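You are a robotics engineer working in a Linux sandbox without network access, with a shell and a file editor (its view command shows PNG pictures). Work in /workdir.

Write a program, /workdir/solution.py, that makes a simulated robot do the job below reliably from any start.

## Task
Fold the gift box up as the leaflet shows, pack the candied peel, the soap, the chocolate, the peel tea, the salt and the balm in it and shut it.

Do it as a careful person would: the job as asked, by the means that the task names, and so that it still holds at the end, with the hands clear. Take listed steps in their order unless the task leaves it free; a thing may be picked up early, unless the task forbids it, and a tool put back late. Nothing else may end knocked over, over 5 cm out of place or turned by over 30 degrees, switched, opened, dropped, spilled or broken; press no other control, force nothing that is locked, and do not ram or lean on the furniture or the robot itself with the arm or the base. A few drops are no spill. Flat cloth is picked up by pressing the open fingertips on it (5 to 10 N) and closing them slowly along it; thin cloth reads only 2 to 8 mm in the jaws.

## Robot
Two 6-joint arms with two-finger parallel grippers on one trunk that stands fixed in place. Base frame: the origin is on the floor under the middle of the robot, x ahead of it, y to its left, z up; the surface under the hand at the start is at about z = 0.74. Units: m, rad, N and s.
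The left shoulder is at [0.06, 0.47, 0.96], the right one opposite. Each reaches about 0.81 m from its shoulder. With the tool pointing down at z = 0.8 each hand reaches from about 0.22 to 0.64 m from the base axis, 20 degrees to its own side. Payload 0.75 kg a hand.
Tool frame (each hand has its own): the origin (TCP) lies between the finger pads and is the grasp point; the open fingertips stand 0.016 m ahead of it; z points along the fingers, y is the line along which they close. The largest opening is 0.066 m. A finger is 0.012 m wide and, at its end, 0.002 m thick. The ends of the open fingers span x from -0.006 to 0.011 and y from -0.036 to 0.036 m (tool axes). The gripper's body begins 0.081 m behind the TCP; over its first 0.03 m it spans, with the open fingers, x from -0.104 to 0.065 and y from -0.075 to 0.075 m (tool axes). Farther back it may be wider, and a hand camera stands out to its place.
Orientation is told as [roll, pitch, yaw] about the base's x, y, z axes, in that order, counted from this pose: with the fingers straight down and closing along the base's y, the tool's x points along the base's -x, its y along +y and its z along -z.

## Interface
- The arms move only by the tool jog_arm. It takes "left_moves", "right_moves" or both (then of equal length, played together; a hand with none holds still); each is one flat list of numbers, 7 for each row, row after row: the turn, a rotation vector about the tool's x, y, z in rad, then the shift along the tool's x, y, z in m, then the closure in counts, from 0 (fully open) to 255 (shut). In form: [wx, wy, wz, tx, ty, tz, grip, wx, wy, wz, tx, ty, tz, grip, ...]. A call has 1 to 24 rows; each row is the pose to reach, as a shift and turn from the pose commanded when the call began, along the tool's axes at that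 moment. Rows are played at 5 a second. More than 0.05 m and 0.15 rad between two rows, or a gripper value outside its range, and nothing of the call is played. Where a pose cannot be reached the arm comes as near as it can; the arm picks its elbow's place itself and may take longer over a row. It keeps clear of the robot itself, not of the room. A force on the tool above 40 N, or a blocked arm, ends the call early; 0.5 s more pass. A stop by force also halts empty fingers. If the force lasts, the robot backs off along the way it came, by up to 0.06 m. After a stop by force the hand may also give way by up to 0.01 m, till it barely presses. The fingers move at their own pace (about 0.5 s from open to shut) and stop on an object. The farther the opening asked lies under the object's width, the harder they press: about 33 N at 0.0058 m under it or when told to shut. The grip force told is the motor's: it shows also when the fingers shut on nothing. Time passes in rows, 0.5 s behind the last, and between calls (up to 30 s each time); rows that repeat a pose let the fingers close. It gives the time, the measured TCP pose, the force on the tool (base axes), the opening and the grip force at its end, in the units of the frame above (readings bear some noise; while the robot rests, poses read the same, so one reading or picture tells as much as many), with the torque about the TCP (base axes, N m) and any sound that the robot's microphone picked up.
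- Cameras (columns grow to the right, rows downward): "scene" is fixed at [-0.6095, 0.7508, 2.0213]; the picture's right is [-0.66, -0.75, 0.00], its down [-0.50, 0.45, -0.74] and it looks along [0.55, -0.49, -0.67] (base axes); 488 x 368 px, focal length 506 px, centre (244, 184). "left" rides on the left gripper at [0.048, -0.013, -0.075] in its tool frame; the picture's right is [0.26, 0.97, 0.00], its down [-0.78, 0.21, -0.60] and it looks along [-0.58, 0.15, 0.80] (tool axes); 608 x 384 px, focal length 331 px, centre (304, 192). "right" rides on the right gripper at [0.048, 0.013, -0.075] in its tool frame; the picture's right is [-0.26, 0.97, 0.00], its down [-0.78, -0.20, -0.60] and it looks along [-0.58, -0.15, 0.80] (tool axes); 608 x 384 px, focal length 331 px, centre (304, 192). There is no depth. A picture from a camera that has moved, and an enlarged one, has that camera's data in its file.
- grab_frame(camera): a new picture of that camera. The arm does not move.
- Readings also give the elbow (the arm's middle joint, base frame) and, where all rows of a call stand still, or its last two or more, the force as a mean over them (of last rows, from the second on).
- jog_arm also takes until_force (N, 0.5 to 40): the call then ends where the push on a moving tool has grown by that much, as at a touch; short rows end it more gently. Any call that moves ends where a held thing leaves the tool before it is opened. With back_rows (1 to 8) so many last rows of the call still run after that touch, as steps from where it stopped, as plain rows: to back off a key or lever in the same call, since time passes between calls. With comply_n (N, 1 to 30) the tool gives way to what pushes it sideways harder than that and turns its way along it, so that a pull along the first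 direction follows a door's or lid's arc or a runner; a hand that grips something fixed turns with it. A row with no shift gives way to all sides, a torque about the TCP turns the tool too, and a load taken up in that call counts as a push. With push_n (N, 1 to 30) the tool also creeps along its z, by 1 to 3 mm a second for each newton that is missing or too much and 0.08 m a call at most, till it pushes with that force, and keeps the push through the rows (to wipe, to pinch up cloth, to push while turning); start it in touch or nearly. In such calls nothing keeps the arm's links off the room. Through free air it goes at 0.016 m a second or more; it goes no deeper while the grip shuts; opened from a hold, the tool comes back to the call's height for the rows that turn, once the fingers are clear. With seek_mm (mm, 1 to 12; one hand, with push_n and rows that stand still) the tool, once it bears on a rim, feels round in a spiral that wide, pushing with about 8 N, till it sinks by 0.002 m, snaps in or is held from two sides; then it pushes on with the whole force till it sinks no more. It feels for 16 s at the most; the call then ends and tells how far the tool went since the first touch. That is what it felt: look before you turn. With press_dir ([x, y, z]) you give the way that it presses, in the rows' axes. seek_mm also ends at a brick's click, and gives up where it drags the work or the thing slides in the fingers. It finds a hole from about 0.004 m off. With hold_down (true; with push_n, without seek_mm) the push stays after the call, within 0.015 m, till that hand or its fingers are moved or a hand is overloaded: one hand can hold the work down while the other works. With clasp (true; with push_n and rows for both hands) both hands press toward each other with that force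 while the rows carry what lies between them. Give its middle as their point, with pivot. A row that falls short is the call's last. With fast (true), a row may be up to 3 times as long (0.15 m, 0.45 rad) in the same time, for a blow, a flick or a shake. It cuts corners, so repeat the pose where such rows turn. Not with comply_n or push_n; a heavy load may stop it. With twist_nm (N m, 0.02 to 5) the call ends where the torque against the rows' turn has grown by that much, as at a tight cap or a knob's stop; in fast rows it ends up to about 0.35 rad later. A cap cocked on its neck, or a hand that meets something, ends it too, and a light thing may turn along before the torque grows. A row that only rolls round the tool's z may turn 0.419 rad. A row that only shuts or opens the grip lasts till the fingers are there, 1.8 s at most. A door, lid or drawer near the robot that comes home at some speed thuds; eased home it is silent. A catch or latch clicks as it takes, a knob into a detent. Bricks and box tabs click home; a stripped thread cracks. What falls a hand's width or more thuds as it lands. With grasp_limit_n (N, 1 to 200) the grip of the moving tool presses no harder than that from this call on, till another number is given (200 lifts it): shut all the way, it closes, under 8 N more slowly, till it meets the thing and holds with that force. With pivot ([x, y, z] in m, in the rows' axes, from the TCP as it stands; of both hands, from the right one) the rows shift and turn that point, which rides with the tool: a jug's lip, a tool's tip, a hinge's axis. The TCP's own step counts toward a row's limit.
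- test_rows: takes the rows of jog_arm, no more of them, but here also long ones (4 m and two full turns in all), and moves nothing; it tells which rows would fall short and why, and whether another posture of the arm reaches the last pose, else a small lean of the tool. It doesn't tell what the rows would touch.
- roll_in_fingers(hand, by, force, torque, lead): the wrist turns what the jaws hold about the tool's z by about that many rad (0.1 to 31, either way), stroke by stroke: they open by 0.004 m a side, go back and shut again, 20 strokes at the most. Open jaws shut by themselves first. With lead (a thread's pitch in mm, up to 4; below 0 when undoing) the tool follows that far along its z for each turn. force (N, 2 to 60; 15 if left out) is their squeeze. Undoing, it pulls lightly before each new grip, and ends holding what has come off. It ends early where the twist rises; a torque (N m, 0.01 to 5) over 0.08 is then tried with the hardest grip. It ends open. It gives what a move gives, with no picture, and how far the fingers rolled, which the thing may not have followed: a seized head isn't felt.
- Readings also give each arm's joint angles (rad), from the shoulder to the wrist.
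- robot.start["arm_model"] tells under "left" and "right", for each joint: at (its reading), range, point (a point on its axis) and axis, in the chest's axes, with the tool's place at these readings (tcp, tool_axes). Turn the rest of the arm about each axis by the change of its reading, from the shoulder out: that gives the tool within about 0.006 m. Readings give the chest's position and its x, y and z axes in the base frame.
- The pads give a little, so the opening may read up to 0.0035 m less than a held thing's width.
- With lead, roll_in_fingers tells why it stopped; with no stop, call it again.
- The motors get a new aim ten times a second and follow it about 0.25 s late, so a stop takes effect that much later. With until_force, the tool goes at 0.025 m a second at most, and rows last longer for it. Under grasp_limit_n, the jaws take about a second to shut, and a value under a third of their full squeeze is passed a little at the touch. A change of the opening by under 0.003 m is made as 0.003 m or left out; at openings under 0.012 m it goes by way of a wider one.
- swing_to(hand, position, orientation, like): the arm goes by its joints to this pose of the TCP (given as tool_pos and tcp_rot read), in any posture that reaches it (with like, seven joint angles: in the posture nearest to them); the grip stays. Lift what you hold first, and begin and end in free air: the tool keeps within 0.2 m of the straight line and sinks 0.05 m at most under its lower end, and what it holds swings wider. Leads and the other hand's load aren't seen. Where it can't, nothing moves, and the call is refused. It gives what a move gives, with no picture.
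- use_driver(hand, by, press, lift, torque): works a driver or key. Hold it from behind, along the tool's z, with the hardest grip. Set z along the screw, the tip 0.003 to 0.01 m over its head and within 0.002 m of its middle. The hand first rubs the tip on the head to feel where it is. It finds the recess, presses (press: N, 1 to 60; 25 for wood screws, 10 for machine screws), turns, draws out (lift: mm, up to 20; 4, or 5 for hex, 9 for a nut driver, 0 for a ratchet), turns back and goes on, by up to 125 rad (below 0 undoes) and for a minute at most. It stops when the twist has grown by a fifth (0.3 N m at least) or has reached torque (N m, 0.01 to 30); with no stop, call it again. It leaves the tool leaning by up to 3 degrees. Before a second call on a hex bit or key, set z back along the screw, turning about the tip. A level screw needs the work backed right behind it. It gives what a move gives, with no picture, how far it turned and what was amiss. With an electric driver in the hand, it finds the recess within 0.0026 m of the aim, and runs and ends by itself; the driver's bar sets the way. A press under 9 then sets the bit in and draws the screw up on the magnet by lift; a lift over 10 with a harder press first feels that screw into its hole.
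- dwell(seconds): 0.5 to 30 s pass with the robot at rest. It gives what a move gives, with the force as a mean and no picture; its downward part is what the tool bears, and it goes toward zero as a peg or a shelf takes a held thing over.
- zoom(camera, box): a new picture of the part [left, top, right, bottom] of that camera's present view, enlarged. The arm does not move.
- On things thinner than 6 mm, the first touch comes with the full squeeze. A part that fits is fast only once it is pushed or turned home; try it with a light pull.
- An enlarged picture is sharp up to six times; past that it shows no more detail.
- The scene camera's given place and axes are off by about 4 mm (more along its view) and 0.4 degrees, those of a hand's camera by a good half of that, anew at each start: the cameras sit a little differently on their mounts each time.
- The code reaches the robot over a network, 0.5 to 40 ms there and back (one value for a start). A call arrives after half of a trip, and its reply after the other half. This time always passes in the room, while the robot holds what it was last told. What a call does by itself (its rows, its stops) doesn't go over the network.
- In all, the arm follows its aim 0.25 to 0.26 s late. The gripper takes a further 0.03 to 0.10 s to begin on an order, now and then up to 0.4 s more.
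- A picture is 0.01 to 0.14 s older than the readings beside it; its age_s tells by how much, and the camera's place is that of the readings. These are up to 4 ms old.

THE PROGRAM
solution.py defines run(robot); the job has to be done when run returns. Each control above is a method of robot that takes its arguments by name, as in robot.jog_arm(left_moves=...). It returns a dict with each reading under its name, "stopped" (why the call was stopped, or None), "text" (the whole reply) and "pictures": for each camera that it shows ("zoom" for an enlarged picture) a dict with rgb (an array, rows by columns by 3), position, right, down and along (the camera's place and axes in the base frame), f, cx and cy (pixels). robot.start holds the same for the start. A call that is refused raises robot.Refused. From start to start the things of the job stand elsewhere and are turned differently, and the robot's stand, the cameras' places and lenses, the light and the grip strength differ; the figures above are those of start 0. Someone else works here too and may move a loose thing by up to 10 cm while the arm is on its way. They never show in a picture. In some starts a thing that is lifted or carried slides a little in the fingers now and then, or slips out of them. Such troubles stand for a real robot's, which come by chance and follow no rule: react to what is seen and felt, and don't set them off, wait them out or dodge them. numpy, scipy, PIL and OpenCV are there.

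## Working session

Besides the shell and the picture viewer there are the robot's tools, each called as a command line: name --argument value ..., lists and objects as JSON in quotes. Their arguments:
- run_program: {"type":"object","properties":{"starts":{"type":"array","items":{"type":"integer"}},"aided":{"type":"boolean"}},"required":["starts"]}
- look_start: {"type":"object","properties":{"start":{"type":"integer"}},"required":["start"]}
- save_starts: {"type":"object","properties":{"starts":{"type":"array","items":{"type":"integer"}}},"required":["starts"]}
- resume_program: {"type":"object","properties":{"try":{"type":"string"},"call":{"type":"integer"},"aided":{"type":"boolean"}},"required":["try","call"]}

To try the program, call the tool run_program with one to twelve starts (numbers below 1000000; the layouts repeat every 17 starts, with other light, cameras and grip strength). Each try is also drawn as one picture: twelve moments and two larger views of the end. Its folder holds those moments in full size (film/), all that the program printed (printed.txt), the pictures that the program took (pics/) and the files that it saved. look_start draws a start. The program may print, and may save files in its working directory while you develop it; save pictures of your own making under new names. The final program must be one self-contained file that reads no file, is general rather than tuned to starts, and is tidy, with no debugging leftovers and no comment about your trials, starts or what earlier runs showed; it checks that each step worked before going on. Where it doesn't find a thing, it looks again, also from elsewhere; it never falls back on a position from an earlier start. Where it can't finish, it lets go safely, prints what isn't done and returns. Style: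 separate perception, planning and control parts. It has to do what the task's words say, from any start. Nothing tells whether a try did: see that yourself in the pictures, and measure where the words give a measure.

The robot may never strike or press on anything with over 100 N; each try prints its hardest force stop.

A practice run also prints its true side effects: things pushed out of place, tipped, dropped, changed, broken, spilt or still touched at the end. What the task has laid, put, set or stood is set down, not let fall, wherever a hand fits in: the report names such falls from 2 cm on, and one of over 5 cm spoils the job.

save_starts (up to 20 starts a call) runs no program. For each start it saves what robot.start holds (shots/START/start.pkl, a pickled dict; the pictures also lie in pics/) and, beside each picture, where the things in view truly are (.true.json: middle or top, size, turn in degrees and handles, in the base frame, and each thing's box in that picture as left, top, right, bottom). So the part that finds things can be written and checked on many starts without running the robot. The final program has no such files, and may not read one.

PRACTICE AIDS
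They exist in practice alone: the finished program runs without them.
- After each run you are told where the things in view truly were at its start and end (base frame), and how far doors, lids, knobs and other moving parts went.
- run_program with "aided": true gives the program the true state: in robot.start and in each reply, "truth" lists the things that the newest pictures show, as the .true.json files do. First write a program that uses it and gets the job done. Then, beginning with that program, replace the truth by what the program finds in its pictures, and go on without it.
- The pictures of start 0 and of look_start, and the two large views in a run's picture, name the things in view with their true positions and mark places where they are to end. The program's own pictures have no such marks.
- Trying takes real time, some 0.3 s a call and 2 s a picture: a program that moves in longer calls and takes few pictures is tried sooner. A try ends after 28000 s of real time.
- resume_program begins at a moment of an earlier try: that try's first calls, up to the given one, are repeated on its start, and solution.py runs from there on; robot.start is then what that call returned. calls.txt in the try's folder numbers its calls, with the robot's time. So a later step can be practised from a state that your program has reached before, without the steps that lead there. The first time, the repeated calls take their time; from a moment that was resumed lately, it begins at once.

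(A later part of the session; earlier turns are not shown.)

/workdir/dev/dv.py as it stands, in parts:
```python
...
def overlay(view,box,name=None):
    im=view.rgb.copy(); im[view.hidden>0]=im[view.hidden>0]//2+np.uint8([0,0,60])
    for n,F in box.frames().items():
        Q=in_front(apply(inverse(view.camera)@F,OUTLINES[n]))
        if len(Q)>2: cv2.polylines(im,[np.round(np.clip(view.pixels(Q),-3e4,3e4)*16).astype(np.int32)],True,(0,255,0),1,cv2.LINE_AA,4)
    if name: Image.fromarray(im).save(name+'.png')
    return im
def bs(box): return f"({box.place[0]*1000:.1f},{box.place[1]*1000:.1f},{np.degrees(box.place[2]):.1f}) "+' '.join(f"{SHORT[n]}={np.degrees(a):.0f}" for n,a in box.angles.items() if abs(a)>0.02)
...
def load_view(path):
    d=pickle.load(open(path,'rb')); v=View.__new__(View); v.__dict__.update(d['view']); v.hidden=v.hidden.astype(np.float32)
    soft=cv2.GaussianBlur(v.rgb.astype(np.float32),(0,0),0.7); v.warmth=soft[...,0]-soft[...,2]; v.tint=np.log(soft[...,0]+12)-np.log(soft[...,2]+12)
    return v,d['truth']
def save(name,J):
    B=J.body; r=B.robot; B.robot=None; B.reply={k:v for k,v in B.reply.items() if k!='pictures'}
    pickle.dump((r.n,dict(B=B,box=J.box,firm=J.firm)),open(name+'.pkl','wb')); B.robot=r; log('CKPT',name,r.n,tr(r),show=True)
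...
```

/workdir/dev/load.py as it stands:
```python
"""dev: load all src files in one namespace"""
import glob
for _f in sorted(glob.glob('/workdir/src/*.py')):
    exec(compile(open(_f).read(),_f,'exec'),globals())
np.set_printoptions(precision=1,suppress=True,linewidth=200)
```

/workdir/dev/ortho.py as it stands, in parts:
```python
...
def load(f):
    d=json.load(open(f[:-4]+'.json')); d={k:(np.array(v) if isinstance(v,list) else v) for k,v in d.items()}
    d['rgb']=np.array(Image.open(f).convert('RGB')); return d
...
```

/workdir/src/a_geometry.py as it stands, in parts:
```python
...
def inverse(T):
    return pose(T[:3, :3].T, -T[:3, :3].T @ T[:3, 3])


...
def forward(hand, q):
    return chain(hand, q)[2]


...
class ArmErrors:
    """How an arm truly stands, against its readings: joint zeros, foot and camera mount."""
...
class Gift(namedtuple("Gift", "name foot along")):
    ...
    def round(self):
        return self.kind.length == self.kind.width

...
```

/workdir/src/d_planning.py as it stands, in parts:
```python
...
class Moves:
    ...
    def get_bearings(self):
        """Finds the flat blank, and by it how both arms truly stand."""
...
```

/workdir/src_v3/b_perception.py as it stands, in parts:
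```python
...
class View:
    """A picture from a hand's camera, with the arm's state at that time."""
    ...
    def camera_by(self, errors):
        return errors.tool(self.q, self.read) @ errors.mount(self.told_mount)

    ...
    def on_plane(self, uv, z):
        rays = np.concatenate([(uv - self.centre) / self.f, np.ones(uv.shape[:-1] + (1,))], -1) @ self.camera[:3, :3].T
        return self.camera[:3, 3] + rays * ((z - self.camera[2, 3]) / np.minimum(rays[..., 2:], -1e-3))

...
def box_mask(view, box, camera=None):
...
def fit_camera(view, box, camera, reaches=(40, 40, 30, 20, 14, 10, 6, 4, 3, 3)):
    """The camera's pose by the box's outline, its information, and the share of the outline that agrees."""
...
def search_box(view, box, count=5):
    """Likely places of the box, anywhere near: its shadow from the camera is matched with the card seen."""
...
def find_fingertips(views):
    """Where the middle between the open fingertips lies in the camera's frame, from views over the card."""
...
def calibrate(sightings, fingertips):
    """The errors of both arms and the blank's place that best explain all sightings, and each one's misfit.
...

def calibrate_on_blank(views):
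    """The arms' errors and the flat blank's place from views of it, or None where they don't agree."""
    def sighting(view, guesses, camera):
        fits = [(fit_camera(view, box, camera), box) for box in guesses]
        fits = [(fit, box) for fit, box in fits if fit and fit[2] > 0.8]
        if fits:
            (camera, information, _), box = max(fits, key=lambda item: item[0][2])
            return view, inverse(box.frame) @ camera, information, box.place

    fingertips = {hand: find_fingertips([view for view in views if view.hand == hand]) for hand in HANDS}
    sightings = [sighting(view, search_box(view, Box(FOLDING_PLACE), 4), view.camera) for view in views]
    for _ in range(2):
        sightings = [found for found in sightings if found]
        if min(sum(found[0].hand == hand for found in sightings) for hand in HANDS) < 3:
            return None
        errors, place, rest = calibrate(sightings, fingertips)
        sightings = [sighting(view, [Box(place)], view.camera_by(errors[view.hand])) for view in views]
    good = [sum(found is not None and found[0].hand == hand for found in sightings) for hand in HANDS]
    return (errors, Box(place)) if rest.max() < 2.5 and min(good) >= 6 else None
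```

run_program --starts '[0,8,12,6]' --aided true

```text
start 0: the program ran to its end; ended at 525 s after 318 calls; force stops 0; side effects: none; picture: runs/086_start0/film.png
truly, at the start (base frame, m): gift box middle [0.389, 0.055, 0.741], turned 5.0 degrees; candied peel middle [0.307, -0.25, 0.749], turned -78.0 degrees; gift box inside top [0.389, 0.056, 0.743], turned 5.0 degrees; soap middle [0.458, -0.26, 0.749], turned -114.0 degrees; chocolate middle [0.572, -0.211, 0.748], turned -71.0 degrees; peel tea middle [0.346, -0.36, 0.749], turned -88.0 degrees; salt middle [0.421, -0.405, 0.749], turned -118.0 degrees; balm middle [0.502, -0.364, 0.748], turned -120.0 degrees; gift box left side middle [0.265, 0.044, 0.741], turned to -0.0 degrees (shut 90.0, open 0.0); gift box front wall middle [0.398, -0.054, 0.741], turned to -0.0 degrees (shut 90.0, open 0.0); gift box left front ear middle [0.274, -0.063, 0.741], turned to -0.0 degrees (shut 90.0, open 0.0); gift box wall top middle [0.401, -0.085, 0.741], turned to -0.0 degrees (shut 90.0, open 0.0); gift box back wall middle [0.38, 0.163, 0.741], turned to -0.0 degrees (shut 90.0, open 0.0); gift box inner wall middle [0.403, -0.115, 0.741], turned to -0.0 degrees (shut 90.0, open 0.0); gift box left back ear middle [0.256, 0.151, 0.741], turned to 0.0 degrees (shut 90.0, open 0.0); gift box right side middle [0.512, 0.065, 0.741], turned to 0.0 degrees (shut 90.0, open 0.0)
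truly, at the end (base frame, m): gift box middle [0.373, 0.216, 0.742], turned 1.0 degrees; candied peel middle [0.307, -0.25, 0.749], turned -78.0 degrees; gift box inside top [0.373, 0.218, 0.743], turned 1.0 degrees; soap middle [0.458, -0.26, 0.749], turned -114.0 degrees; chocolate middle [0.572, -0.211, 0.748], turned -71.0 degrees; peel tea middle [0.346, -0.36, 0.749], turned -88.0 degrees; salt middle [0.421, -0.405, 0.749], turned -118.0 degrees; balm middle [0.502, -0.364, 0.748], turned -120.0 degrees; gift box wall top middle [0.375, 0.076, 0.742], turned to 0.1 degrees (shut 90.0, open 0.0); gift box front wall middle [0.374, 0.107, 0.741], turned to -0.0 degrees (shut 90.0, open 0.0); gift box inner wall middle [0.375, 0.046, 0.742], turned to 0.1 degrees (shut 90.0, open 0.0); gift box right front ear middle [0.477, 0.11, 0.768], turned to -1.2 degrees (shut 90.0, open 0.0); gift box left front ear middle [0.272, 0.107, 0.768], turned to -1.1 degrees (shut 90.0, open 0.0); gift box left side middle [0.271, 0.215, 0.769], turned to 79.0 degrees (shut 90.0, open 0.0); gift box left back ear middle [0.269, 0.323, 0.768], turned to -1.2 degrees (shut 90.0, open 0.0); gift box right side middle [0.475, 0.218, 0.769], turned to 78.6 degrees (shut 90.0, open 0.0)
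truly, parts that move: gift box left side turns from 90 (shut) to 0 (open) degrees: -0 at the start, -0 to 135.3 on the way, 79 at the end; gift box front wall turns from 90 (shut) to 0 (open) degrees: -0 at the start, -0 to 0.1 on the way, -0 at the end; gift box left front ear turns from 90 (shut) to 0 (open) degrees: -0 at the start, -1.9 to -0 on the way, -1.1 at the end; gift box wall top turns from 90 (shut) to 0 (open) degrees: -0 at the start, -0 to 0.1 on the way, 0.1 at the end; gift box back wall turns from 90 (shut) to 0 (open) degrees: -0 at the start, -0.1 to 0.1 on the way, -0 at the end; gift box inner wall turns from 90 (shut) to 0 (open) degrees: -0 at the start, -0 to 0.1 on the way, 0.1 at the end; gift box left back ear turns from 90 (shut) to 0 (open) degrees: 0 at the start, -1.9 to 0 on the way, -1.2 at the end; gift box right side turns from 90 (shut) to 0 (open) degrees: 0 at the start, 0 to 134.9 on the way, 78.6 at the end
CKPT get_bearings 50 box [0.389, 0.055, 0.741] y5 t0 
CKPT fold_sides 259 box [0.349, 0.205, 0.742] y4 t0 RS=78.7 LS=78.1 RBE=-1.2 LBE=-1.2
  TEXT 282 left hand out of reach, approached as fa row 3 (row 3: the arm would meet the robot's body; short by 0.004 m and 0.0 rad)
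[282] MISSED the left hand met something: (368.4,208.3,0.1) RS=79 LS=79 sh=0.95 | box [0.372, 0.212, 0.742] y1 t0 RS=78.6 LS=79.1 LBE=-1.2 RFE=-1.2 LFE=-1.1
  TEXT 296 left hand out of reach, approached as fa row 3 (row 3: the arm would meet the robot's body; short by 0.004 m and 0.0 rad)
[296] MISSED the left hand met something: (369.2,208.5,0.3) RS=79 LS=79 sh=0.96 | box [0.373, 0.214, 0.742] y1 t0 RS=78.6 LS=79.1 LBE=-1.2 RFE=-1.2 LFE=-1.1
  TEXT 310 left hand out of reach, approached as fa row 3 (row 3: the arm would meet the robot's body; short by 0.004 m and 0.0 rad)
[310] MISSED the left hand met something: (370.0,211.5,0.3) RS=79 LS=79 sh=0.97 | box [0.373, 0.216, 0.742] y1 t0 RS=78.6 LS=79 LBE=-1.2 RFE=-1.2 LFE=-1.1
FAILED 318 the left side would not stand upright

start 8: the program ran to its end; ended at 491 s after 287 calls; force stops 0; side effects: none; picture: runs/086_start8/film.png
truly, at the start (base frame, m): gift box middle [0.42, 0.064, 0.741], turned 25.0 degrees; candied peel middle [0.322, -0.166, 0.749], turned -49.0 degrees; gift box inside top [0.419, 0.066, 0.743], turned 25.0 degrees; soap middle [0.422, -0.227, 0.749], turned -117.0 degrees; chocolate middle [0.535, -0.246, 0.748], turned -99.0 degrees; peel tea middle [0.304, -0.289, 0.749], turned -80.0 degrees; salt middle [0.431, -0.378, 0.749], turned -131.0 degrees; balm middle [0.665, -0.231, 0.748], turned -74.0 degrees; gift box left side middle [0.307, 0.013, 0.741], turned to 0.0 degrees (shut 90.0, open 0.0); gift box left back ear middle [0.262, 0.11, 0.741], turned to 0.0 degrees (shut 90.0, open 0.0); gift box left front ear middle [0.352, -0.085, 0.741], turned to -0.0 degrees (shut 90.0, open 0.0); gift box back wall middle [0.374, 0.164, 0.741], turned to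 -0.0 degrees (shut 90.0, open 0.0); gift box front wall middle [0.465, -0.035, 0.741], turned to -0.0 degrees (shut 90.0, open 0.0); gift box wall top middle [0.478, -0.063, 0.741], turned to -0.0 degrees (shut 90.0, open 0.0); gift box inner wall middle [0.491, -0.09, 0.741], turned to -0.0 degrees (shut 90.0, open 0.0); gift box right side middle [0.532, 0.116, 0.741], turned to 0.0 degrees (shut 90.0, open 0.0)
truly, at the end (base frame, m): gift box middle [0.36, 0.212, 0.741], turned 3.0 degrees; candied peel middle [0.322, -0.166, 0.749], turned -49.0 degrees; gift box inside top [0.359, 0.214, 0.743], turned 3.0 degrees; soap middle [0.422, -0.227, 0.749], turned -117.0 degrees; peel tea middle [0.304, -0.289, 0.749], turned -80.0 degrees; salt middle [0.431, -0.378, 0.749], turned -131.0 degrees; balm middle [0.665, -0.231, 0.748], turned -74.0 degrees; gift box wall top middle [0.367, 0.072, 0.742], turned to 0.1 degrees (shut 90.0, open 0.0); gift box front wall middle [0.365, 0.103, 0.741], turned to -0.0 degrees (shut 90.0, open 0.0); gift box inner wall middle [0.368, 0.042, 0.742], turned to -0.0 degrees (shut 90.0, open 0.0); gift box right front ear middle [0.467, 0.11, 0.768], turned to -1.2 degrees (shut 90.0, open 0.0); gift box left front ear middle [0.264, 0.099, 0.769], turned to -0.7 degrees (shut 90.0, open 0.0); gift box left side middle [0.258, 0.207, 0.769], turned to 80.2 degrees (shut 90.0, open 0.0); gift box back wall middle [0.354, 0.321, 0.741], turned to -0.0 degrees (shut 90.0, open 0.0); gift box right side middle [0.461, 0.217, 0.769], turned to 78.7 degrees (shut 90.0, open 0.0); gift box right back ear middle [0.456, 0.325, 0.768], turned to -1.2 degrees (shut 90.0, open 0.0)
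truly, parts that move: gift box left side turns from 90 (shut) to 0 (open) degrees: 0 at the start, 0 to 137.2 on the way, 80.2 at the end; gift box left back ear turns from 90 (shut) to 0 (open) degrees: 0 at the start, -5.1 to 0 on the way, -0.7 at the end; gift box left front ear turns from 90 (shut) to 0 (open) degrees: -0 at the start, -5.1 to -0 on the way, -0.7 at the end; gift box back wall turns from 90 (shut) to 0 (open) degrees: -0 at the start, -0 to 0.1 on the way, -0 at the end; gift box front wall turns from 90 (shut) to 0 (open) degrees: -0 at the start, -0 to 0.3 on the way, -0 at the end; gift box wall top turns from 90 (shut) to 0 (open) degrees: -0 at the start, -0 to 0.1 on the way, 0.1 at the end; gift box inner wall turns from 90 (shut) to 0 (open) degrees: -0 at the start, -0 to -0 on the way, -0 at the end; gift box right side turns from 90 (shut) to 0 (open) degrees: 0 at the start, 0 to 134.9 on the way, 78.7 at the end
CKPT get_bearings 50 box [0.42, 0.064, 0.741] y25 t0 
CKPT fold_sides 245 box [0.359, 0.21, 0.742] y3 t0 RS=78.8 LS=80.2 RBE=-1.2 LBE=-0.7 RFE=-1.2
  TEXT 251 left hand out of reach, approached as fa row 3 (row 3: the arm would meet the robot's body; short by 0.007 m and 0.0 rad)
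[251] MISSED the left hand met something: (358.1,206.2,2.6) RS=78 LS=82 sh=0.97 | box [0.359, 0.21, 0.742] y3 t0 RS=78.8 LS=80.2 LBE=-0.7 RFE=-1.2 LFE=-0.7
  TEXT 265 left hand out of reach, approached as fa row 3 (row 3: the arm would meet the robot's body; short by 0.005 m and 0.0 rad)
[265] MISSED the left hand met something: (358.4,205.6,2.4) RS=79 LS=81 sh=0.91 | box [0.359, 0.21, 0.742] y3 t0 RS=78.7 LS=80.2 LBE=-0.7 RFE=-1.2 LFE=-0.7
  TEXT 279 left hand out of reach, approached as fa row 3 (row 3: the arm would meet the robot's body; short by 0.005 m and 0.0 rad)
[279] MISSED the left hand met something: (359.1,207.0,2.6) RS=79 LS=82 LBE=-45 LFE=-45 sh=0.96 | box [0.36, 0.212, 0.742] y3 t0 RS=78.7 LS=80.2 LBE=-0.7 RFE=-1.2 LFE=-0.7
FAILED 287 the left side would not stand upright

start 12: the program ran to its end; ended at 577 s after 360 calls; force stops 0; side effects: none; picture: runs/086_start12/film.png
truly, at the start (base frame, m): gift box middle [0.421, 0.048, 0.741], turned 34.0 degrees; candied peel middle [0.304, -0.248, 0.749], turned -97.0 degrees; gift box inside top [0.42, 0.049, 0.743], turned 34.0 degrees; soap middle [0.474, -0.271, 0.749], turned -92.0 degrees; chocolate middle [0.569, -0.226, 0.748], turned -63.0 degrees; peel tea middle [0.312, -0.329, 0.749], turned -111.0 degrees; salt middle [0.436, -0.361, 0.749], turned -113.0 degrees; balm middle [0.533, -0.36, 0.748], turned -56.0 degrees; gift box left side middle [0.318, -0.021, 0.741], turned to 0.0 degrees (shut 90.0, open 0.0); gift box left back ear middle [0.258, 0.068, 0.741], turned to 0.0 degrees (shut 90.0, open 0.0); gift box left front ear middle [0.378, -0.111, 0.741], turned to -0.0 degrees (shut 90.0, open 0.0); gift box back wall middle [0.36, 0.139, 0.741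], turned to -0.0 degrees (shut 90.0, open 0.0); gift box left lid wing middle [0.206, 0.165, 0.741], turned to 0.0 degrees (shut 90.0, open 0.0); gift box front wall middle [0.482, -0.043, 0.741], turned to -0.0 degrees (shut 90.0, open 0.0); gift box wall top middle [0.499, -0.068, 0.741], turned to -0.0 degrees (shut 90.0, open 0.0); gift box lid middle [0.302, 0.225, 0.741], turned to -0.0 degrees (shut 90.0, open 0.0)
truly, at the end (base frame, m): gift box middle [0.37, 0.209, 0.742], turned 0.0 degrees; candied peel middle [0.304, -0.248, 0.749], turned -97.0 degrees; gift box inside top [0.37, 0.211, 0.743], turned 0.0 degrees; soap middle [0.474, -0.271, 0.749], turned -92.0 degrees; chocolate middle [0.569, -0.226, 0.748], turned -63.0 degrees; peel tea middle [0.312, -0.329, 0.749], turned -111.0 degrees; salt middle [0.436, -0.361, 0.749], turned -113.0 degrees; balm middle [0.533, -0.36, 0.748], turned -56.0 degrees; gift box wall top middle [0.37, 0.069, 0.742], turned to 0.1 degrees (shut 90.0, open 0.0); gift box front wall middle [0.37, 0.1, 0.741], turned to -0.0 degrees (shut 90.0, open 0.0); gift box inner wall middle [0.37, 0.039, 0.742], turned to -0.0 degrees (shut 90.0, open 0.0); gift box right front ear middle [0.472, 0.102, 0.768], turned to -1.1 degrees (shut 90.0, open 0.0); gift box left front ear middle [0.266, 0.102, 0.768], turned to -1.1 degrees (shut 90.0, open 0.0); gift box left side middle [0.267, 0.21, 0.768], turned to 75.3 degrees (shut 90.0, open 0.0); gift box right side middle [0.472, 0.209, 0.769], turned to 78.6 degrees (shut 90.0, open 0.0); gift box back wall middle [0.371, 0.319, 0.742], turned to -0.0 degrees (shut 90.0, open 0.0)
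truly, parts that move: gift box left side turns from 90 (shut) to 0 (open) degrees: 0 at the start, 0 to 131.6 on the way, 75.3 at the end; gift box left back ear turns from 90 (shut) to 0 (open) degrees: 0 at the start, -1.2 to 0 on the way, -1.1 at the end; gift box left front ear turns from 90 (shut) to 0 (open) degrees: -0 at the start, -1.2 to -0 on the way, -1.1 at the end; gift box back wall turns from 90 (shut) to 0 (open) degrees: -0 at the start, -0.1 to -0 on the way, -0 at the end; gift box left lid wing turns from 90 (shut) to 0 (open) degrees: 0 at the start, 0 to 0 on the way, 0 at the end; gift box front wall turns from 90 (shut) to 0 (open) degrees: -0 at the start, -0 to 0.2 on the way, -0 at the end; gift box wall top turns from 90 (shut) to 0 (open) degrees: -0 at the start, -0 to 0.1 on the way, 0.1 at the end; gift box lid turns from 90 (shut) to 0 (open) degrees: -0 at the start, -0.1 to 0.1 on the way, -0 at the end
CKPT get_bearings 50 box [0.421, 0.048, 0.741] y34 t0 
CKPT fold_sides 301 box [0.391, 0.205, 0.742] y3 t0 RS=78.7 LS=73.6 RBE=-1.1 LBE=-1.1
  TEXT 324 left hand out of reach, approached as fa row 3 (row 3: the arm would meet the robot's body; short by 0.005 m and 0.0 rad)
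[324] MISSED the left hand met something: (365.5,210.1,-0.3) RS=79 LS=77 sh=0.93 | box [0.371, 0.208, 0.742] y0 t0 RS=78.6 LS=75.3 LBE=-1.1 RFE=-1.1 LFE=-1.1
  TEXT 338 left hand out of reach, approached as fa row 3 (row 3: the arm would meet the robot's body; short by 0.005 m and 0.0 rad)
[338] MISSED the left hand met something: (365.4,209.7,-0.2) RS=79 LS=76 sh=0.95 | box [0.371, 0.209, 0.742] y0 t0 RS=78.6 LS=75.3 LBE=-1.1 RFE=-1.1 LFE=-1.1
  TEXT 352 left hand out of reach, approached as fa row 3 (row 3: the arm would meet the robot's body; short by 0.006 m and 0.0 rad)
[352] MISSED the left hand met something: (365.9,209.9,-0.2) RS=79 LS=76 sh=0.95 | box [0.371, 0.209, 0.742] y0 t0 RS=78.6 LS=75.3 LBE=-1.1 RFE=-1.1 LFE=-1.1
FAILED 360 the left side would not stand upright

start 6: the program ran to its end; ended at 340 s after 194 calls; force stops 0; side effects: none; picture: runs/086_start6/film.png
truly, at the start (base frame, m): gift box middle [0.462, 0.044, 0.741], turned 3.0 degrees; candied peel middle [0.327, -0.249, 0.749], turned -100.0 degrees; gift box inside top [0.462, 0.046, 0.743], turned 3.0 degrees; soap middle [0.422, -0.281, 0.749], turned -116.0 degrees; chocolate middle [0.522, -0.21, 0.748], turned -70.0 degrees; peel tea middle [0.313, -0.406, 0.749], turned -65.0 degrees; salt middle [0.478, -0.36, 0.749], turned -120.0 degrees; balm middle [0.564, -0.335, 0.748], turned -72.0 degrees; gift box left side middle [0.338, 0.039, 0.741], turned to 0.0 degrees (shut 90.0, open 0.0); gift box left front ear middle [0.343, -0.069, 0.741], turned to -0.0 degrees (shut 90.0, open 0.0); gift box left back ear middle [0.333, 0.146, 0.741], turned to 0.0 degrees (shut 90.0, open 0.0); gift box front wall middle [0.467, -0.065, 0.741], turned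 to -0.0 degrees (shut 90.0, open 0.0); gift box wall top middle [0.468, -0.096, 0.741], turned to -0.0 degrees (shut 90.0, open 0.0); gift box back wall middle [0.457, 0.154, 0.741], turned to -0.0 degrees (shut 90.0, open 0.0); gift box inner wall middle [0.47, -0.126, 0.741], turned to -0.0 degrees (shut 90.0, open 0.0); gift box left lid wing middle [0.339, 0.256, 0.741], turned to 0.0 degrees (shut 90.0, open 0.0)
truly, at the end (base frame, m): gift box middle [0.462, 0.044, 0.741], turned 3.0 degrees; candied peel middle [0.327, -0.249, 0.749], turned -100.0 degrees; gift box inside top [0.462, 0.046, 0.743], turned 3.0 degrees; soap middle [0.422, -0.281, 0.749], turned -116.0 degrees; chocolate middle [0.522, -0.21, 0.748], turned -70.0 degrees; peel tea middle [0.313, -0.406, 0.749], turned -65.0 degrees; salt middle [0.478, -0.36, 0.749], turned -120.0 degrees; balm middle [0.564, -0.335, 0.748], turned -72.0 degrees; gift box left lid wing middle [0.339, 0.256, 0.741], turned to 0.0 degrees (shut 90.0, open 0.0); gift box lid flap middle [0.447, 0.357, 0.741], turned to 0.0 degrees (shut 90.0, open 0.0); gift box lid middle [0.452, 0.258, 0.741], turned to 0.0 degrees (shut 90.0, open 0.0); gift box left back ear middle [0.333, 0.146, 0.741], turned to 0.0 degrees (shut 90.0, open 0.0); gift box back wall middle [0.457, 0.154, 0.741], turned to -0.0 degrees (shut 90.0, open 0.0); gift box right lid wing middle [0.565, 0.266, 0.741], turned to 0.0 degrees (shut 90.0, open 0.0); gift box inner wall middle [0.47, -0.126, 0.741], turned to -0.0 degrees (shut 90.0, open 0.0); gift box left front ear middle [0.343, -0.069, 0.741], turned to -0.0 degrees (shut 90.0, open 0.0)
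truly, parts that move: gift box left side turns from 90 (shut) to 0 (open) degrees: 0 at the start, 0 to 0 on the way, 0 at the end; gift box left front ear turns from 90 (shut) to 0 (open) degrees: -0 at the start, -0 to -0 on the way, -0 at the end; gift box left back ear turns from 90 (shut) to 0 (open) degrees: 0 at the start, 0 to 0 on the way, 0 at the end; gift box front wall turns from 90 (shut) to 0 (open) degrees: -0 at the start, -0 to -0 on the way, -0 at the end; gift box wall top turns from 90 (shut) to 0 (open) degrees: -0 at the start, -0 to -0 on the way, -0 at the end; gift box back wall turns from 90 (shut) to 0 (open) degrees: -0 at the start, -0 to -0 on the way, -0 at the end; gift box inner wall turns from 90 (shut) to 0 (open) degrees: -0 at the start, -0 to -0 on the way, -0 at the end; gift box left lid wing turns from 90 (shut) to 0 (open) degrees: 0 at the start, 0 to 0 on the way, 0 at the end
FAILED 194 the flat box was not found
```

```bash
cd /workdir && cat > /tmp/c6.py <<'E'
import sys,glob; sys.path.insert(0,'/workdir/dev')
from dv import *
fs=sorted(glob.glob('/workdir/runs/086_start6/view*.pkl'))[:14]
views=[load_view(f)[0] for f in fs]; ims=[]
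for v in views:
    G=search_box(v,Box(FOLDING_PLACE),4); F=[(fit_camera(v,b,v.camera),b) for b in G]; F=[(f,b) for f,b in F if f]
    f,b=max(F,key=lambda t:t[0][2]); print(v.hand,bs(b),round(f[2],2)); v.camera=f[0]; ims.append(cv2.resize(overlay(v,b),None,fx=.6,fy=.6,interpolation=cv2.INTER_AREA))
ims+= [ims[0]*0]*2
Image.fromarray(np.vstack([np.hstack(ims[i:i+4]) for i in range(0,16,4)])).save('/workdir/m.png')
E
cd /tmp && python3 c6.py
```

```text
left (455.0,35.0,-0.0)  0.97
left (360.0,285.0,-180.0)  0.25
left (350.0,310.0,65.0)  0.26
left (460.0,40.0,-0.0)  0.96
left (375.0,105.0,-15.0)  0.38
left (395.0,100.0,-20.0)  0.43
left (455.0,180.0,165.0)  0.3
right (465.0,45.0,5.0)  0.97
right (460.0,40.0,5.0)  0.99
right (450.0,90.0,5.0)  0.98
right (480.0,105.0,-0.0)  0.59
right (420.0,45.0,5.0)  0.98
right (455.0,85.0,10.0)  0.74
right (480.0,65.0,5.0)  0.99
```

View /workdir/m.png

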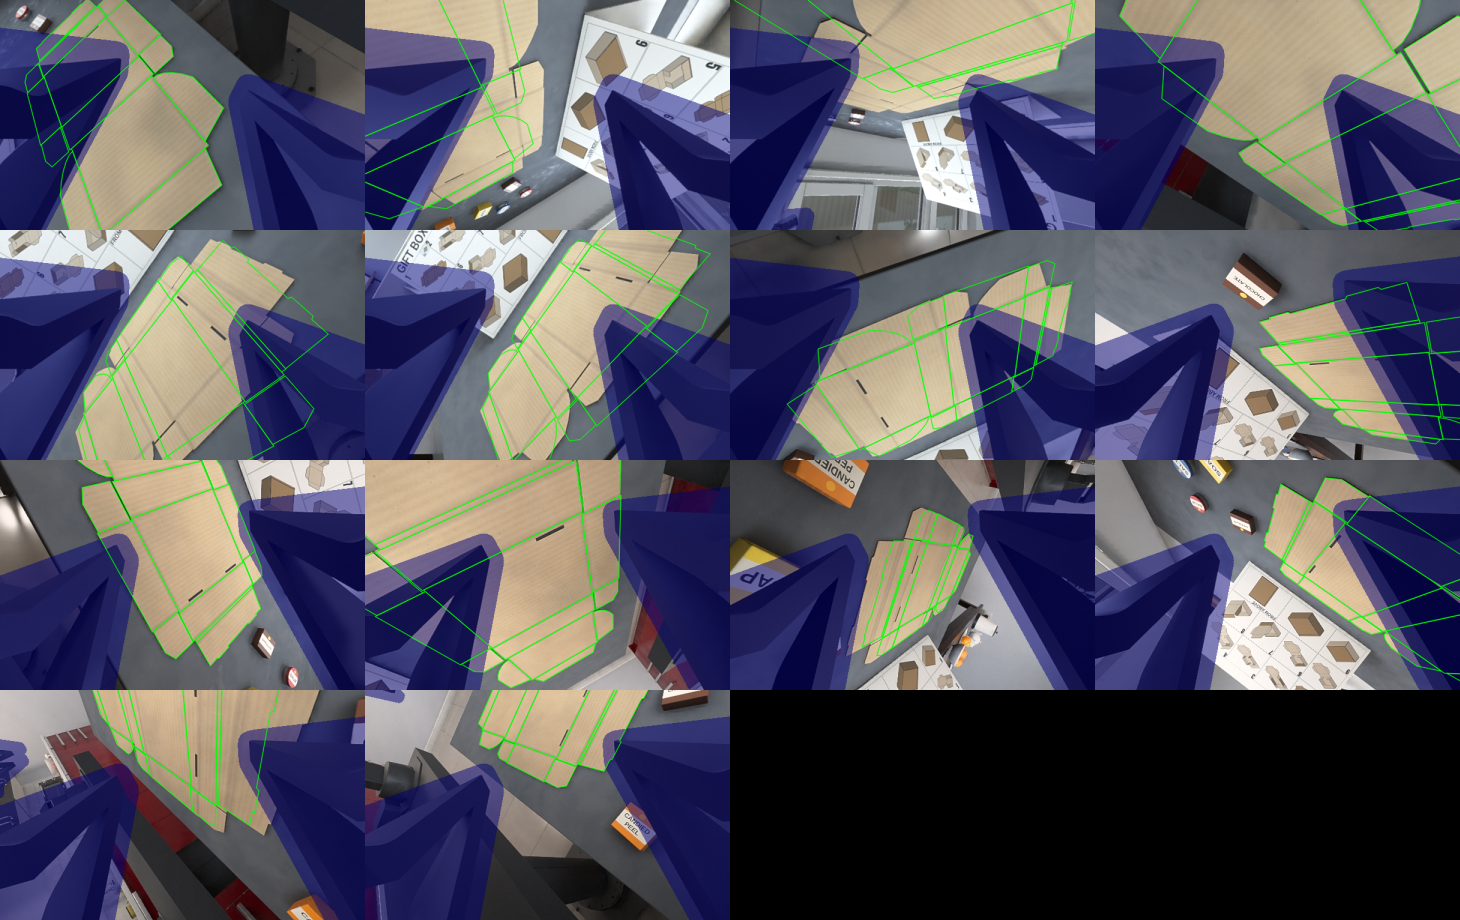

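```bash
cd /workdir && python3 - <<'E'
p='/workdir/src/b_perception.py'; s=open(p).read()
i=s.index("def calibrate_on_blank")
s=s[:i]+'''def sight_blank(view, guesses):
    """The best sighting of the flat blank from those guesses at it and at the camera's pose, if one agrees."""
    fits = [(*fit, box) for box, camera in guesses if (fit := fit_camera(view, box, camera))]
    camera, information, share, box = max(fits, key=lambda fit: fit[2], default=(None, None, 0, None))
    return (view, inverse(box.frame) @ camera, information, box.place) if share > 0.8 else None


def likely_cameras(view, box, errors, count=3):
    """The camera's pose by those errors of the arm, and by such others as put the box best on the card seen."""
    evidence, spread = view.evidence, ArmErrors.SPREAD
    draws = errors.values + spread * np.random.default_rng(0).normal(size=(120, len(spread)))
    cameras = [view.camera_by(ArmErrors(view.hand, values)) for values in draws]
    cameras.sort(key=lambda camera: -(box_mask(view, box, camera) * evidence).sum())
    return [view.camera_by(errors)] + cameras[:count]


def calibrate_on_blank(views):
    """The arms' errors and the flat blank's place from views of it, or None where they don't agree."""
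    fingertips = {hand: find_fingertips([view for view in views if view.hand == hand]) for hand in HANDS}
    sightings = [sight_blank(view, [(box, view.camera) for box in search_box(view, Box(FOLDING_PLACE), 4)])
                 for view in views]
    for k in range(4):
        sightings = [found for found in sightings if found]
        if not sightings:
            return None
        errors, place, rest = calibrate(sightings, fingertips)
        while rest.max() > 2.5 and len(sightings) > 1:
            del sightings[rest.argmax()]
            errors, place, rest = calibrate(sightings, fingertips)
        box, count = Box(place), min(sum(view.hand == hand for view, *_ in sightings) for hand in HANDS)
        if k > 0 and count >= 8 - k:
            return errors, box
        sightings = [sight_blank(view, [(box, view.camera_by(errors[view.hand]))])
                     or sight_blank(view, [(box, camera) for camera in likely_cameras(view, box, errors[view.hand])])
                     for view in views]
    return None
'''
s=s.replace('''    """The camera's pose by those errors of the arm, and by such others as put the box best on the card seen."""''','''    """The camera's poses by such errors of the arm, near the given ones, as put the box best on the card seen."""''')
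s=s.replace('''    cameras.sort(key=lambda camera: -(box_mask(view, box, camera) * evidence).sum())
    return [view.camera_by(errors)] + cameras[:count]''','''    return sorted(cameras, key=lambda camera: -(box_mask(view, box, camera) * evidence).sum())[:count]''')
open(p,'w').write(s)
E
cat > dev/t_cal2.py <<'E'
import sys,glob,time; sys.path.insert(0,'/workdir/dev')
from dv import *
cv2.setNumThreads(1)
def views_of(run):
    n,S=pickle.load(open(f'/workdir/runs/{run}/get_bearings.pkl','rb')) if os.path.exists(f'/workdir/runs/{run}/get_bearings.pkl') else (0,None)
    if S is None:
        V=[load_view(f)[0] for f in sorted(glob.glob(f'/workdir/runs/{run}/view*.pkl'))[:14]]; mounts={v.hand:v.told_mount for v in V}
    else: mounts={h:a.told_mount for h,a in S['B'].arms.items()}
    out=[]
    for f in [f for f in sorted(glob.glob(f'/workdir/runs/{run}/pics/0[0-9][0-9]_*.json')) if not os.path.basename(f).startswith('000') and 'true' not in f][:14]:
        p=json.load(open(f)); p=p.get('camera',p) if isinstance(p.get('camera'),dict) else p; p['rgb']=np.array(Image.open(f[:-4]+'png').convert('RGB')); h='left' if 'left' in f else 'right'
        out.append((p,h,mounts[h]))
    return out
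rng=np.random.default_rng(int(sys.argv[1]))
for run in sys.argv[3:]:
    P=views_of(run); base=None
    for k in range(int(sys.argv[2])+1):
        V=[View(p,h,m,OPEN,ArmErrors(h)) for p,h,m in P]
        if k:
            new={h:rng.choice([-1,1],6)*rng.uniform(.5,1,6)*vec(.045,.018,.018,.1,.06,.1) for h in HANDS}
            for v in V:
                q=v.q+base[0][v.hand].zeros-new[v.hand]; v.read=forward(v.hand,q); v.q=q; v.camera=v.camera_by(ArmErrors(v.hand))
        t=time.time(); r=calibrate_on_blank(V)
        if k==0: base=r; print(run,r and bs(r[1]),r and [np.round(r[0][h].zeros*1000).astype(int).tolist() for h in HANDS],end=' ')
        else: print('FAIL' if not r else f'{np.linalg.norm(r[1].place[:2]-base[1].place[:2])*1000:.1f}/{max(abs(r[0][h].zeros-new[h])[1:].max() for h in HANDS)*1000:.0f}',end=' ')
        print(f'{time.time()-t:.0f}s',end='; ',flush=True)
    print()
E
cd /tmp && (python3 /workdir/dev/t_cal2.py 1 5 086_start6 086_start0 075_start15 > /tmp/o1 2>&1 & python3 /workdir/dev/t_cal2.py 2 5 086_start12 086_start8 075_start3 > /tmp/o2 2>&1; wait; cat /tmp/o1 /tmp/o2)
```

```text
086_start6 (463.7,40.9,2.2)  [[4, -2, -10, 12, -10, 40], [2, 3, 7, -26, -2, 42]] 5s; 0.2/2 5s; 0.2/1 5s; Traceback (most recent call last):
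  File "/workdir/dev/t_cal2.py", line 23, in <module>
    t=time.time(); r=calibrate_on_blank(V)
                     ~~~~~~~~~~~~~~~~~~^^^
  File "/workdir/src/b_perception.py", line 408, in calibrate_on_blank
    errors, place, rest = calibrate(sightings, fingertips)
                          ~~~~~~~~~^^^^^^^^^^^^^^^^^^^^^^^
  File "/workdir/src/b_perception.py", line 378, in calibrate
    x = least_squares(misfit, x, x_scale=0.01, max_nfev=15).x
        ~~~~~~~~~~~~~^^^^^^^^^^^^^^^^^^^^^^^^^^^^^^^^^^^^^^
    return func(*args, **kwargs)
    vector_fun = VectorFunction(
        fun_wrapped,
    ...<6 lines>...
        workers=workers
    )
    self._update_fun()
    ~~~~~~~~~~~~~~~~^^
    self.f = self.fun_wrapped(xp_copy(self.x))
             ~~~~~~~~~~~~~~~~^^^^^^^^^^^^^^^^^
    return np.atleast_1d(self.fun(x))
                         ~~~~~~~~^^^
    return self.f(x, *self.args, **self.kwargs)
           ~~~~~~^^^^^^^^^^^^^^^^^^^^^^^^^^^^^^
  File "/workdir/src/b_perception.py", line 371, in misfit
    rows.append(tip_weights[hand] @ (apply(inverse(errors[hand].mount(mounts[hand])), TIP) - tip))
                                                                      ~~~~~~^^^^^^
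KeyError: 'left'
086_start12 (415.7,49.3,33.8)  [[4, -6, -3, -7, 22, -35], [-18, 0, 2, 58, 37, -42]] 6s; 0.5/3 6s; 1.6/2 6s; 0.2/2 6s; 0.7/1 6s; 0.2/2 6s; 
086_start8 (418.2,59.8,24.3)  [[-1, 9, 6, 26, -14, 38], [9, -2, 12, -51, 7, 88]] 6s; 0.1/1 6s; 1.3/1 6s; 0.2/3 6s; 1.2/1 6s; 0.1/2 6s; 
075_start3 (422.3,75.6,-19.3)  [[31, 0, 1, -86, -22, 17], [7, 5, -7, -41, 9, -66]] 5s; 1.6/1 5s; 0.7/1 5s; 0.3/2 5s; 0.7/1 5s; 0.9/2 5s; 
```

```bash
cd /workdir && ls shots | tr '\n' ' '; cat > /tmp/c7.py <<'E'
import sys,glob; sys.path.insert(0,'/workdir/dev')
from dv import *
ims=[]
for i in sorted(map(int,os.listdir('/workdir/shots'))):
    S=pickle.load(open(f'/workdir/shots/{i}/start.pkl','rb')); o=f'{i}:'
    for h in HANDS:
        a=Arm(h,S); v=View(S['pictures'][h],h,a.told_mount,OPEN,a.errors)
        f=glob.glob(f'/workdir/shots/{i}/pics/*scene*.true.json') or glob.glob(f'/workdir/shots/{i}/*scene*.true.json')
        d=json.load(open(f[0])); d=d if isinstance(d,list) else d.get('things',d); b=[t for t in d if t['name']=='gift box'][0]
        m=box_mask(v,Box([*b['centre'][:2],rad(b['yaw'])])); k=np.ones((41,41),np.uint8)
        ins=(cv2.erode(m,k)>0)&(v.hidden==0); uv=np.stack(np.meshgrid(np.arange(608),np.arange(384)),-1).astype(float); P=v.on_plane(uv,TABLE)
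        out=(cv2.dilate(m,k)==0)&(v.hidden==0)&(P[...,0]>0.27)&(P[...,0]<0.58)&(abs(P[...,1])<0.45)
        o+=f"  {h[0]} card {np.round(np.percentile(v.tint[ins],[10,50]),2) if ins.sum()>100 else None} tab {np.round(np.percentile(v.tint[out],[50]),2) if out.sum()>100 else None}"
    print(o)
E
cd /tmp && python3 c7.py
```

```text
0 1 10 11 12 13 14 15 16 2 3 4 5 6 7 8 9 0:  l card [0.3 0.3] tab [-0.1]  r card [0.3 0.3] tab [-0.1]
1:  l card [0.4 0.4] tab [0.1]  r card [0.4 0.5] tab [0.1]
2:  l card [0.4 0.5] tab [0.]  r card [0.4 0.4] tab [0.]
3:  l card [0.3 0.3] tab [-0.1]  r card None tab [0.1]
4:  l card [0.3 0.3] tab [-0.1]  r card [0.2 0.2] tab [-0.1]
5:  l card [0.3 0.3] tab [-0.1]  r card None tab [0.]
6:  l card [0.2 0.3] tab [-0.1]  r card [0.3 0.3] tab [-0.1]
7:  l card [0.3 0.3] tab [-0.1]  r card None tab [-0.1]
8:  l card [0.2 0.3] tab [-0.1]  r card [-0.1  0.3] tab [-0.1]
9:  l card [0.3 0.3] tab [-0.1]  r card None tab [-0.]
10:  l card [0.3 0.3] tab [-0.1]  r card None tab [-0.1]
11:  l card [0.3 0.3] tab [-0.]  r card [0.3 0.3] tab [-0.]
12:  l card [0.4 0.4] tab [0.1]  r card [0.4 0.4] tab [-0.]
13:  l card [0.3 0.3] tab [-0.1]  r card [0.2 0.2] tab [-0.1]
14:  l card [0.3 0.3] tab [-0.]  r card None tab [-0.]
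15:  l card [0.3 0.3] tab [-0.]  r card [0.2 0.2] tab [-0.1]
16:  l card [0.3 0.3] tab [-0.1]  r card None tab [0.]
```

```bash
cat > /tmp/c8.py <<'E'
import sys,glob; sys.path.insert(0,'/workdir/dev')
from dv import *
exec(open('/workdir/dev/t_cal2.py').read().split('rng=')[0])
uv=np.stack(np.meshgrid(np.arange(608),np.arange(384)),-1).astype(float)
for run in ['086_start0','086_start12','075_start15','075_start3']:
    n,S=pickle.load(open(f'/workdir/runs/{run}/get_bearings.pkl','rb'))
    for hand in HANDS:
        o=f'{run} {hand[0]}:'
        for p,h,m in views_of(run):
            if h!=hand: continue
            v=View(p,h,m,OPEN,S['B'].arms[h].errors); M=box_mask(v,S['box']); k=np.ones((9,9),np.uint8)
            ins=(cv2.erode(M,k)>0)&(v.hidden==0); P=v.on_plane(uv,TABLE); out=(cv2.dilate(M,k)==0)&(v.hidden==0)&(P[...,0]>0.27)&(P[...,0]<0.58)&(abs(P[...,1])<0.45)
            o+=' %d-%d/%d'%(*(100*np.percentile(v.tint[ins],[5,50])),100*np.median(v.tint[out]))
        print(o)
E
cd /tmp && python3 c8.py
```

```text
086_start0 l: 29-31/-9 29-31/-8 29-31/-9 29-31/-9 29-31/-9 29-31/-9 29-31/-9
086_start0 r: 24-26/-13 24-26/-13 24-26/-13 24-26/-14 24-26/-13 24-26/-13 25-26/-13
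086_start12 l: 41-45/6 40-43/6 40-44/6 40-45/6 40-43/5 40-44/6 40-43/6
086_start12 r: 35-38/0 38-40/2 37-40/4 37-40/0 36-40/2 37-41/3 38-41/3
075_start15 l: 32-34/-4 31-34/-3 31-34/-3 31-35/-3 30-34/-4 31-35/-3 30-34/-3
075_start15 r: 29-31/-7 23-31/-7 28-32/-7 26-31/-5 27-31/-7 29-32/-6 26-31/-7
075_start3 l: 33-35/-5 33-35/-4 33-35/-4 32-35/-6 33-35/-5 33-35/-6 32-34/-6
075_start3 r: 45-48/10 47-50/9 47-50/9 47-49/10 47-49/9 47-50/9 48-50/9
```

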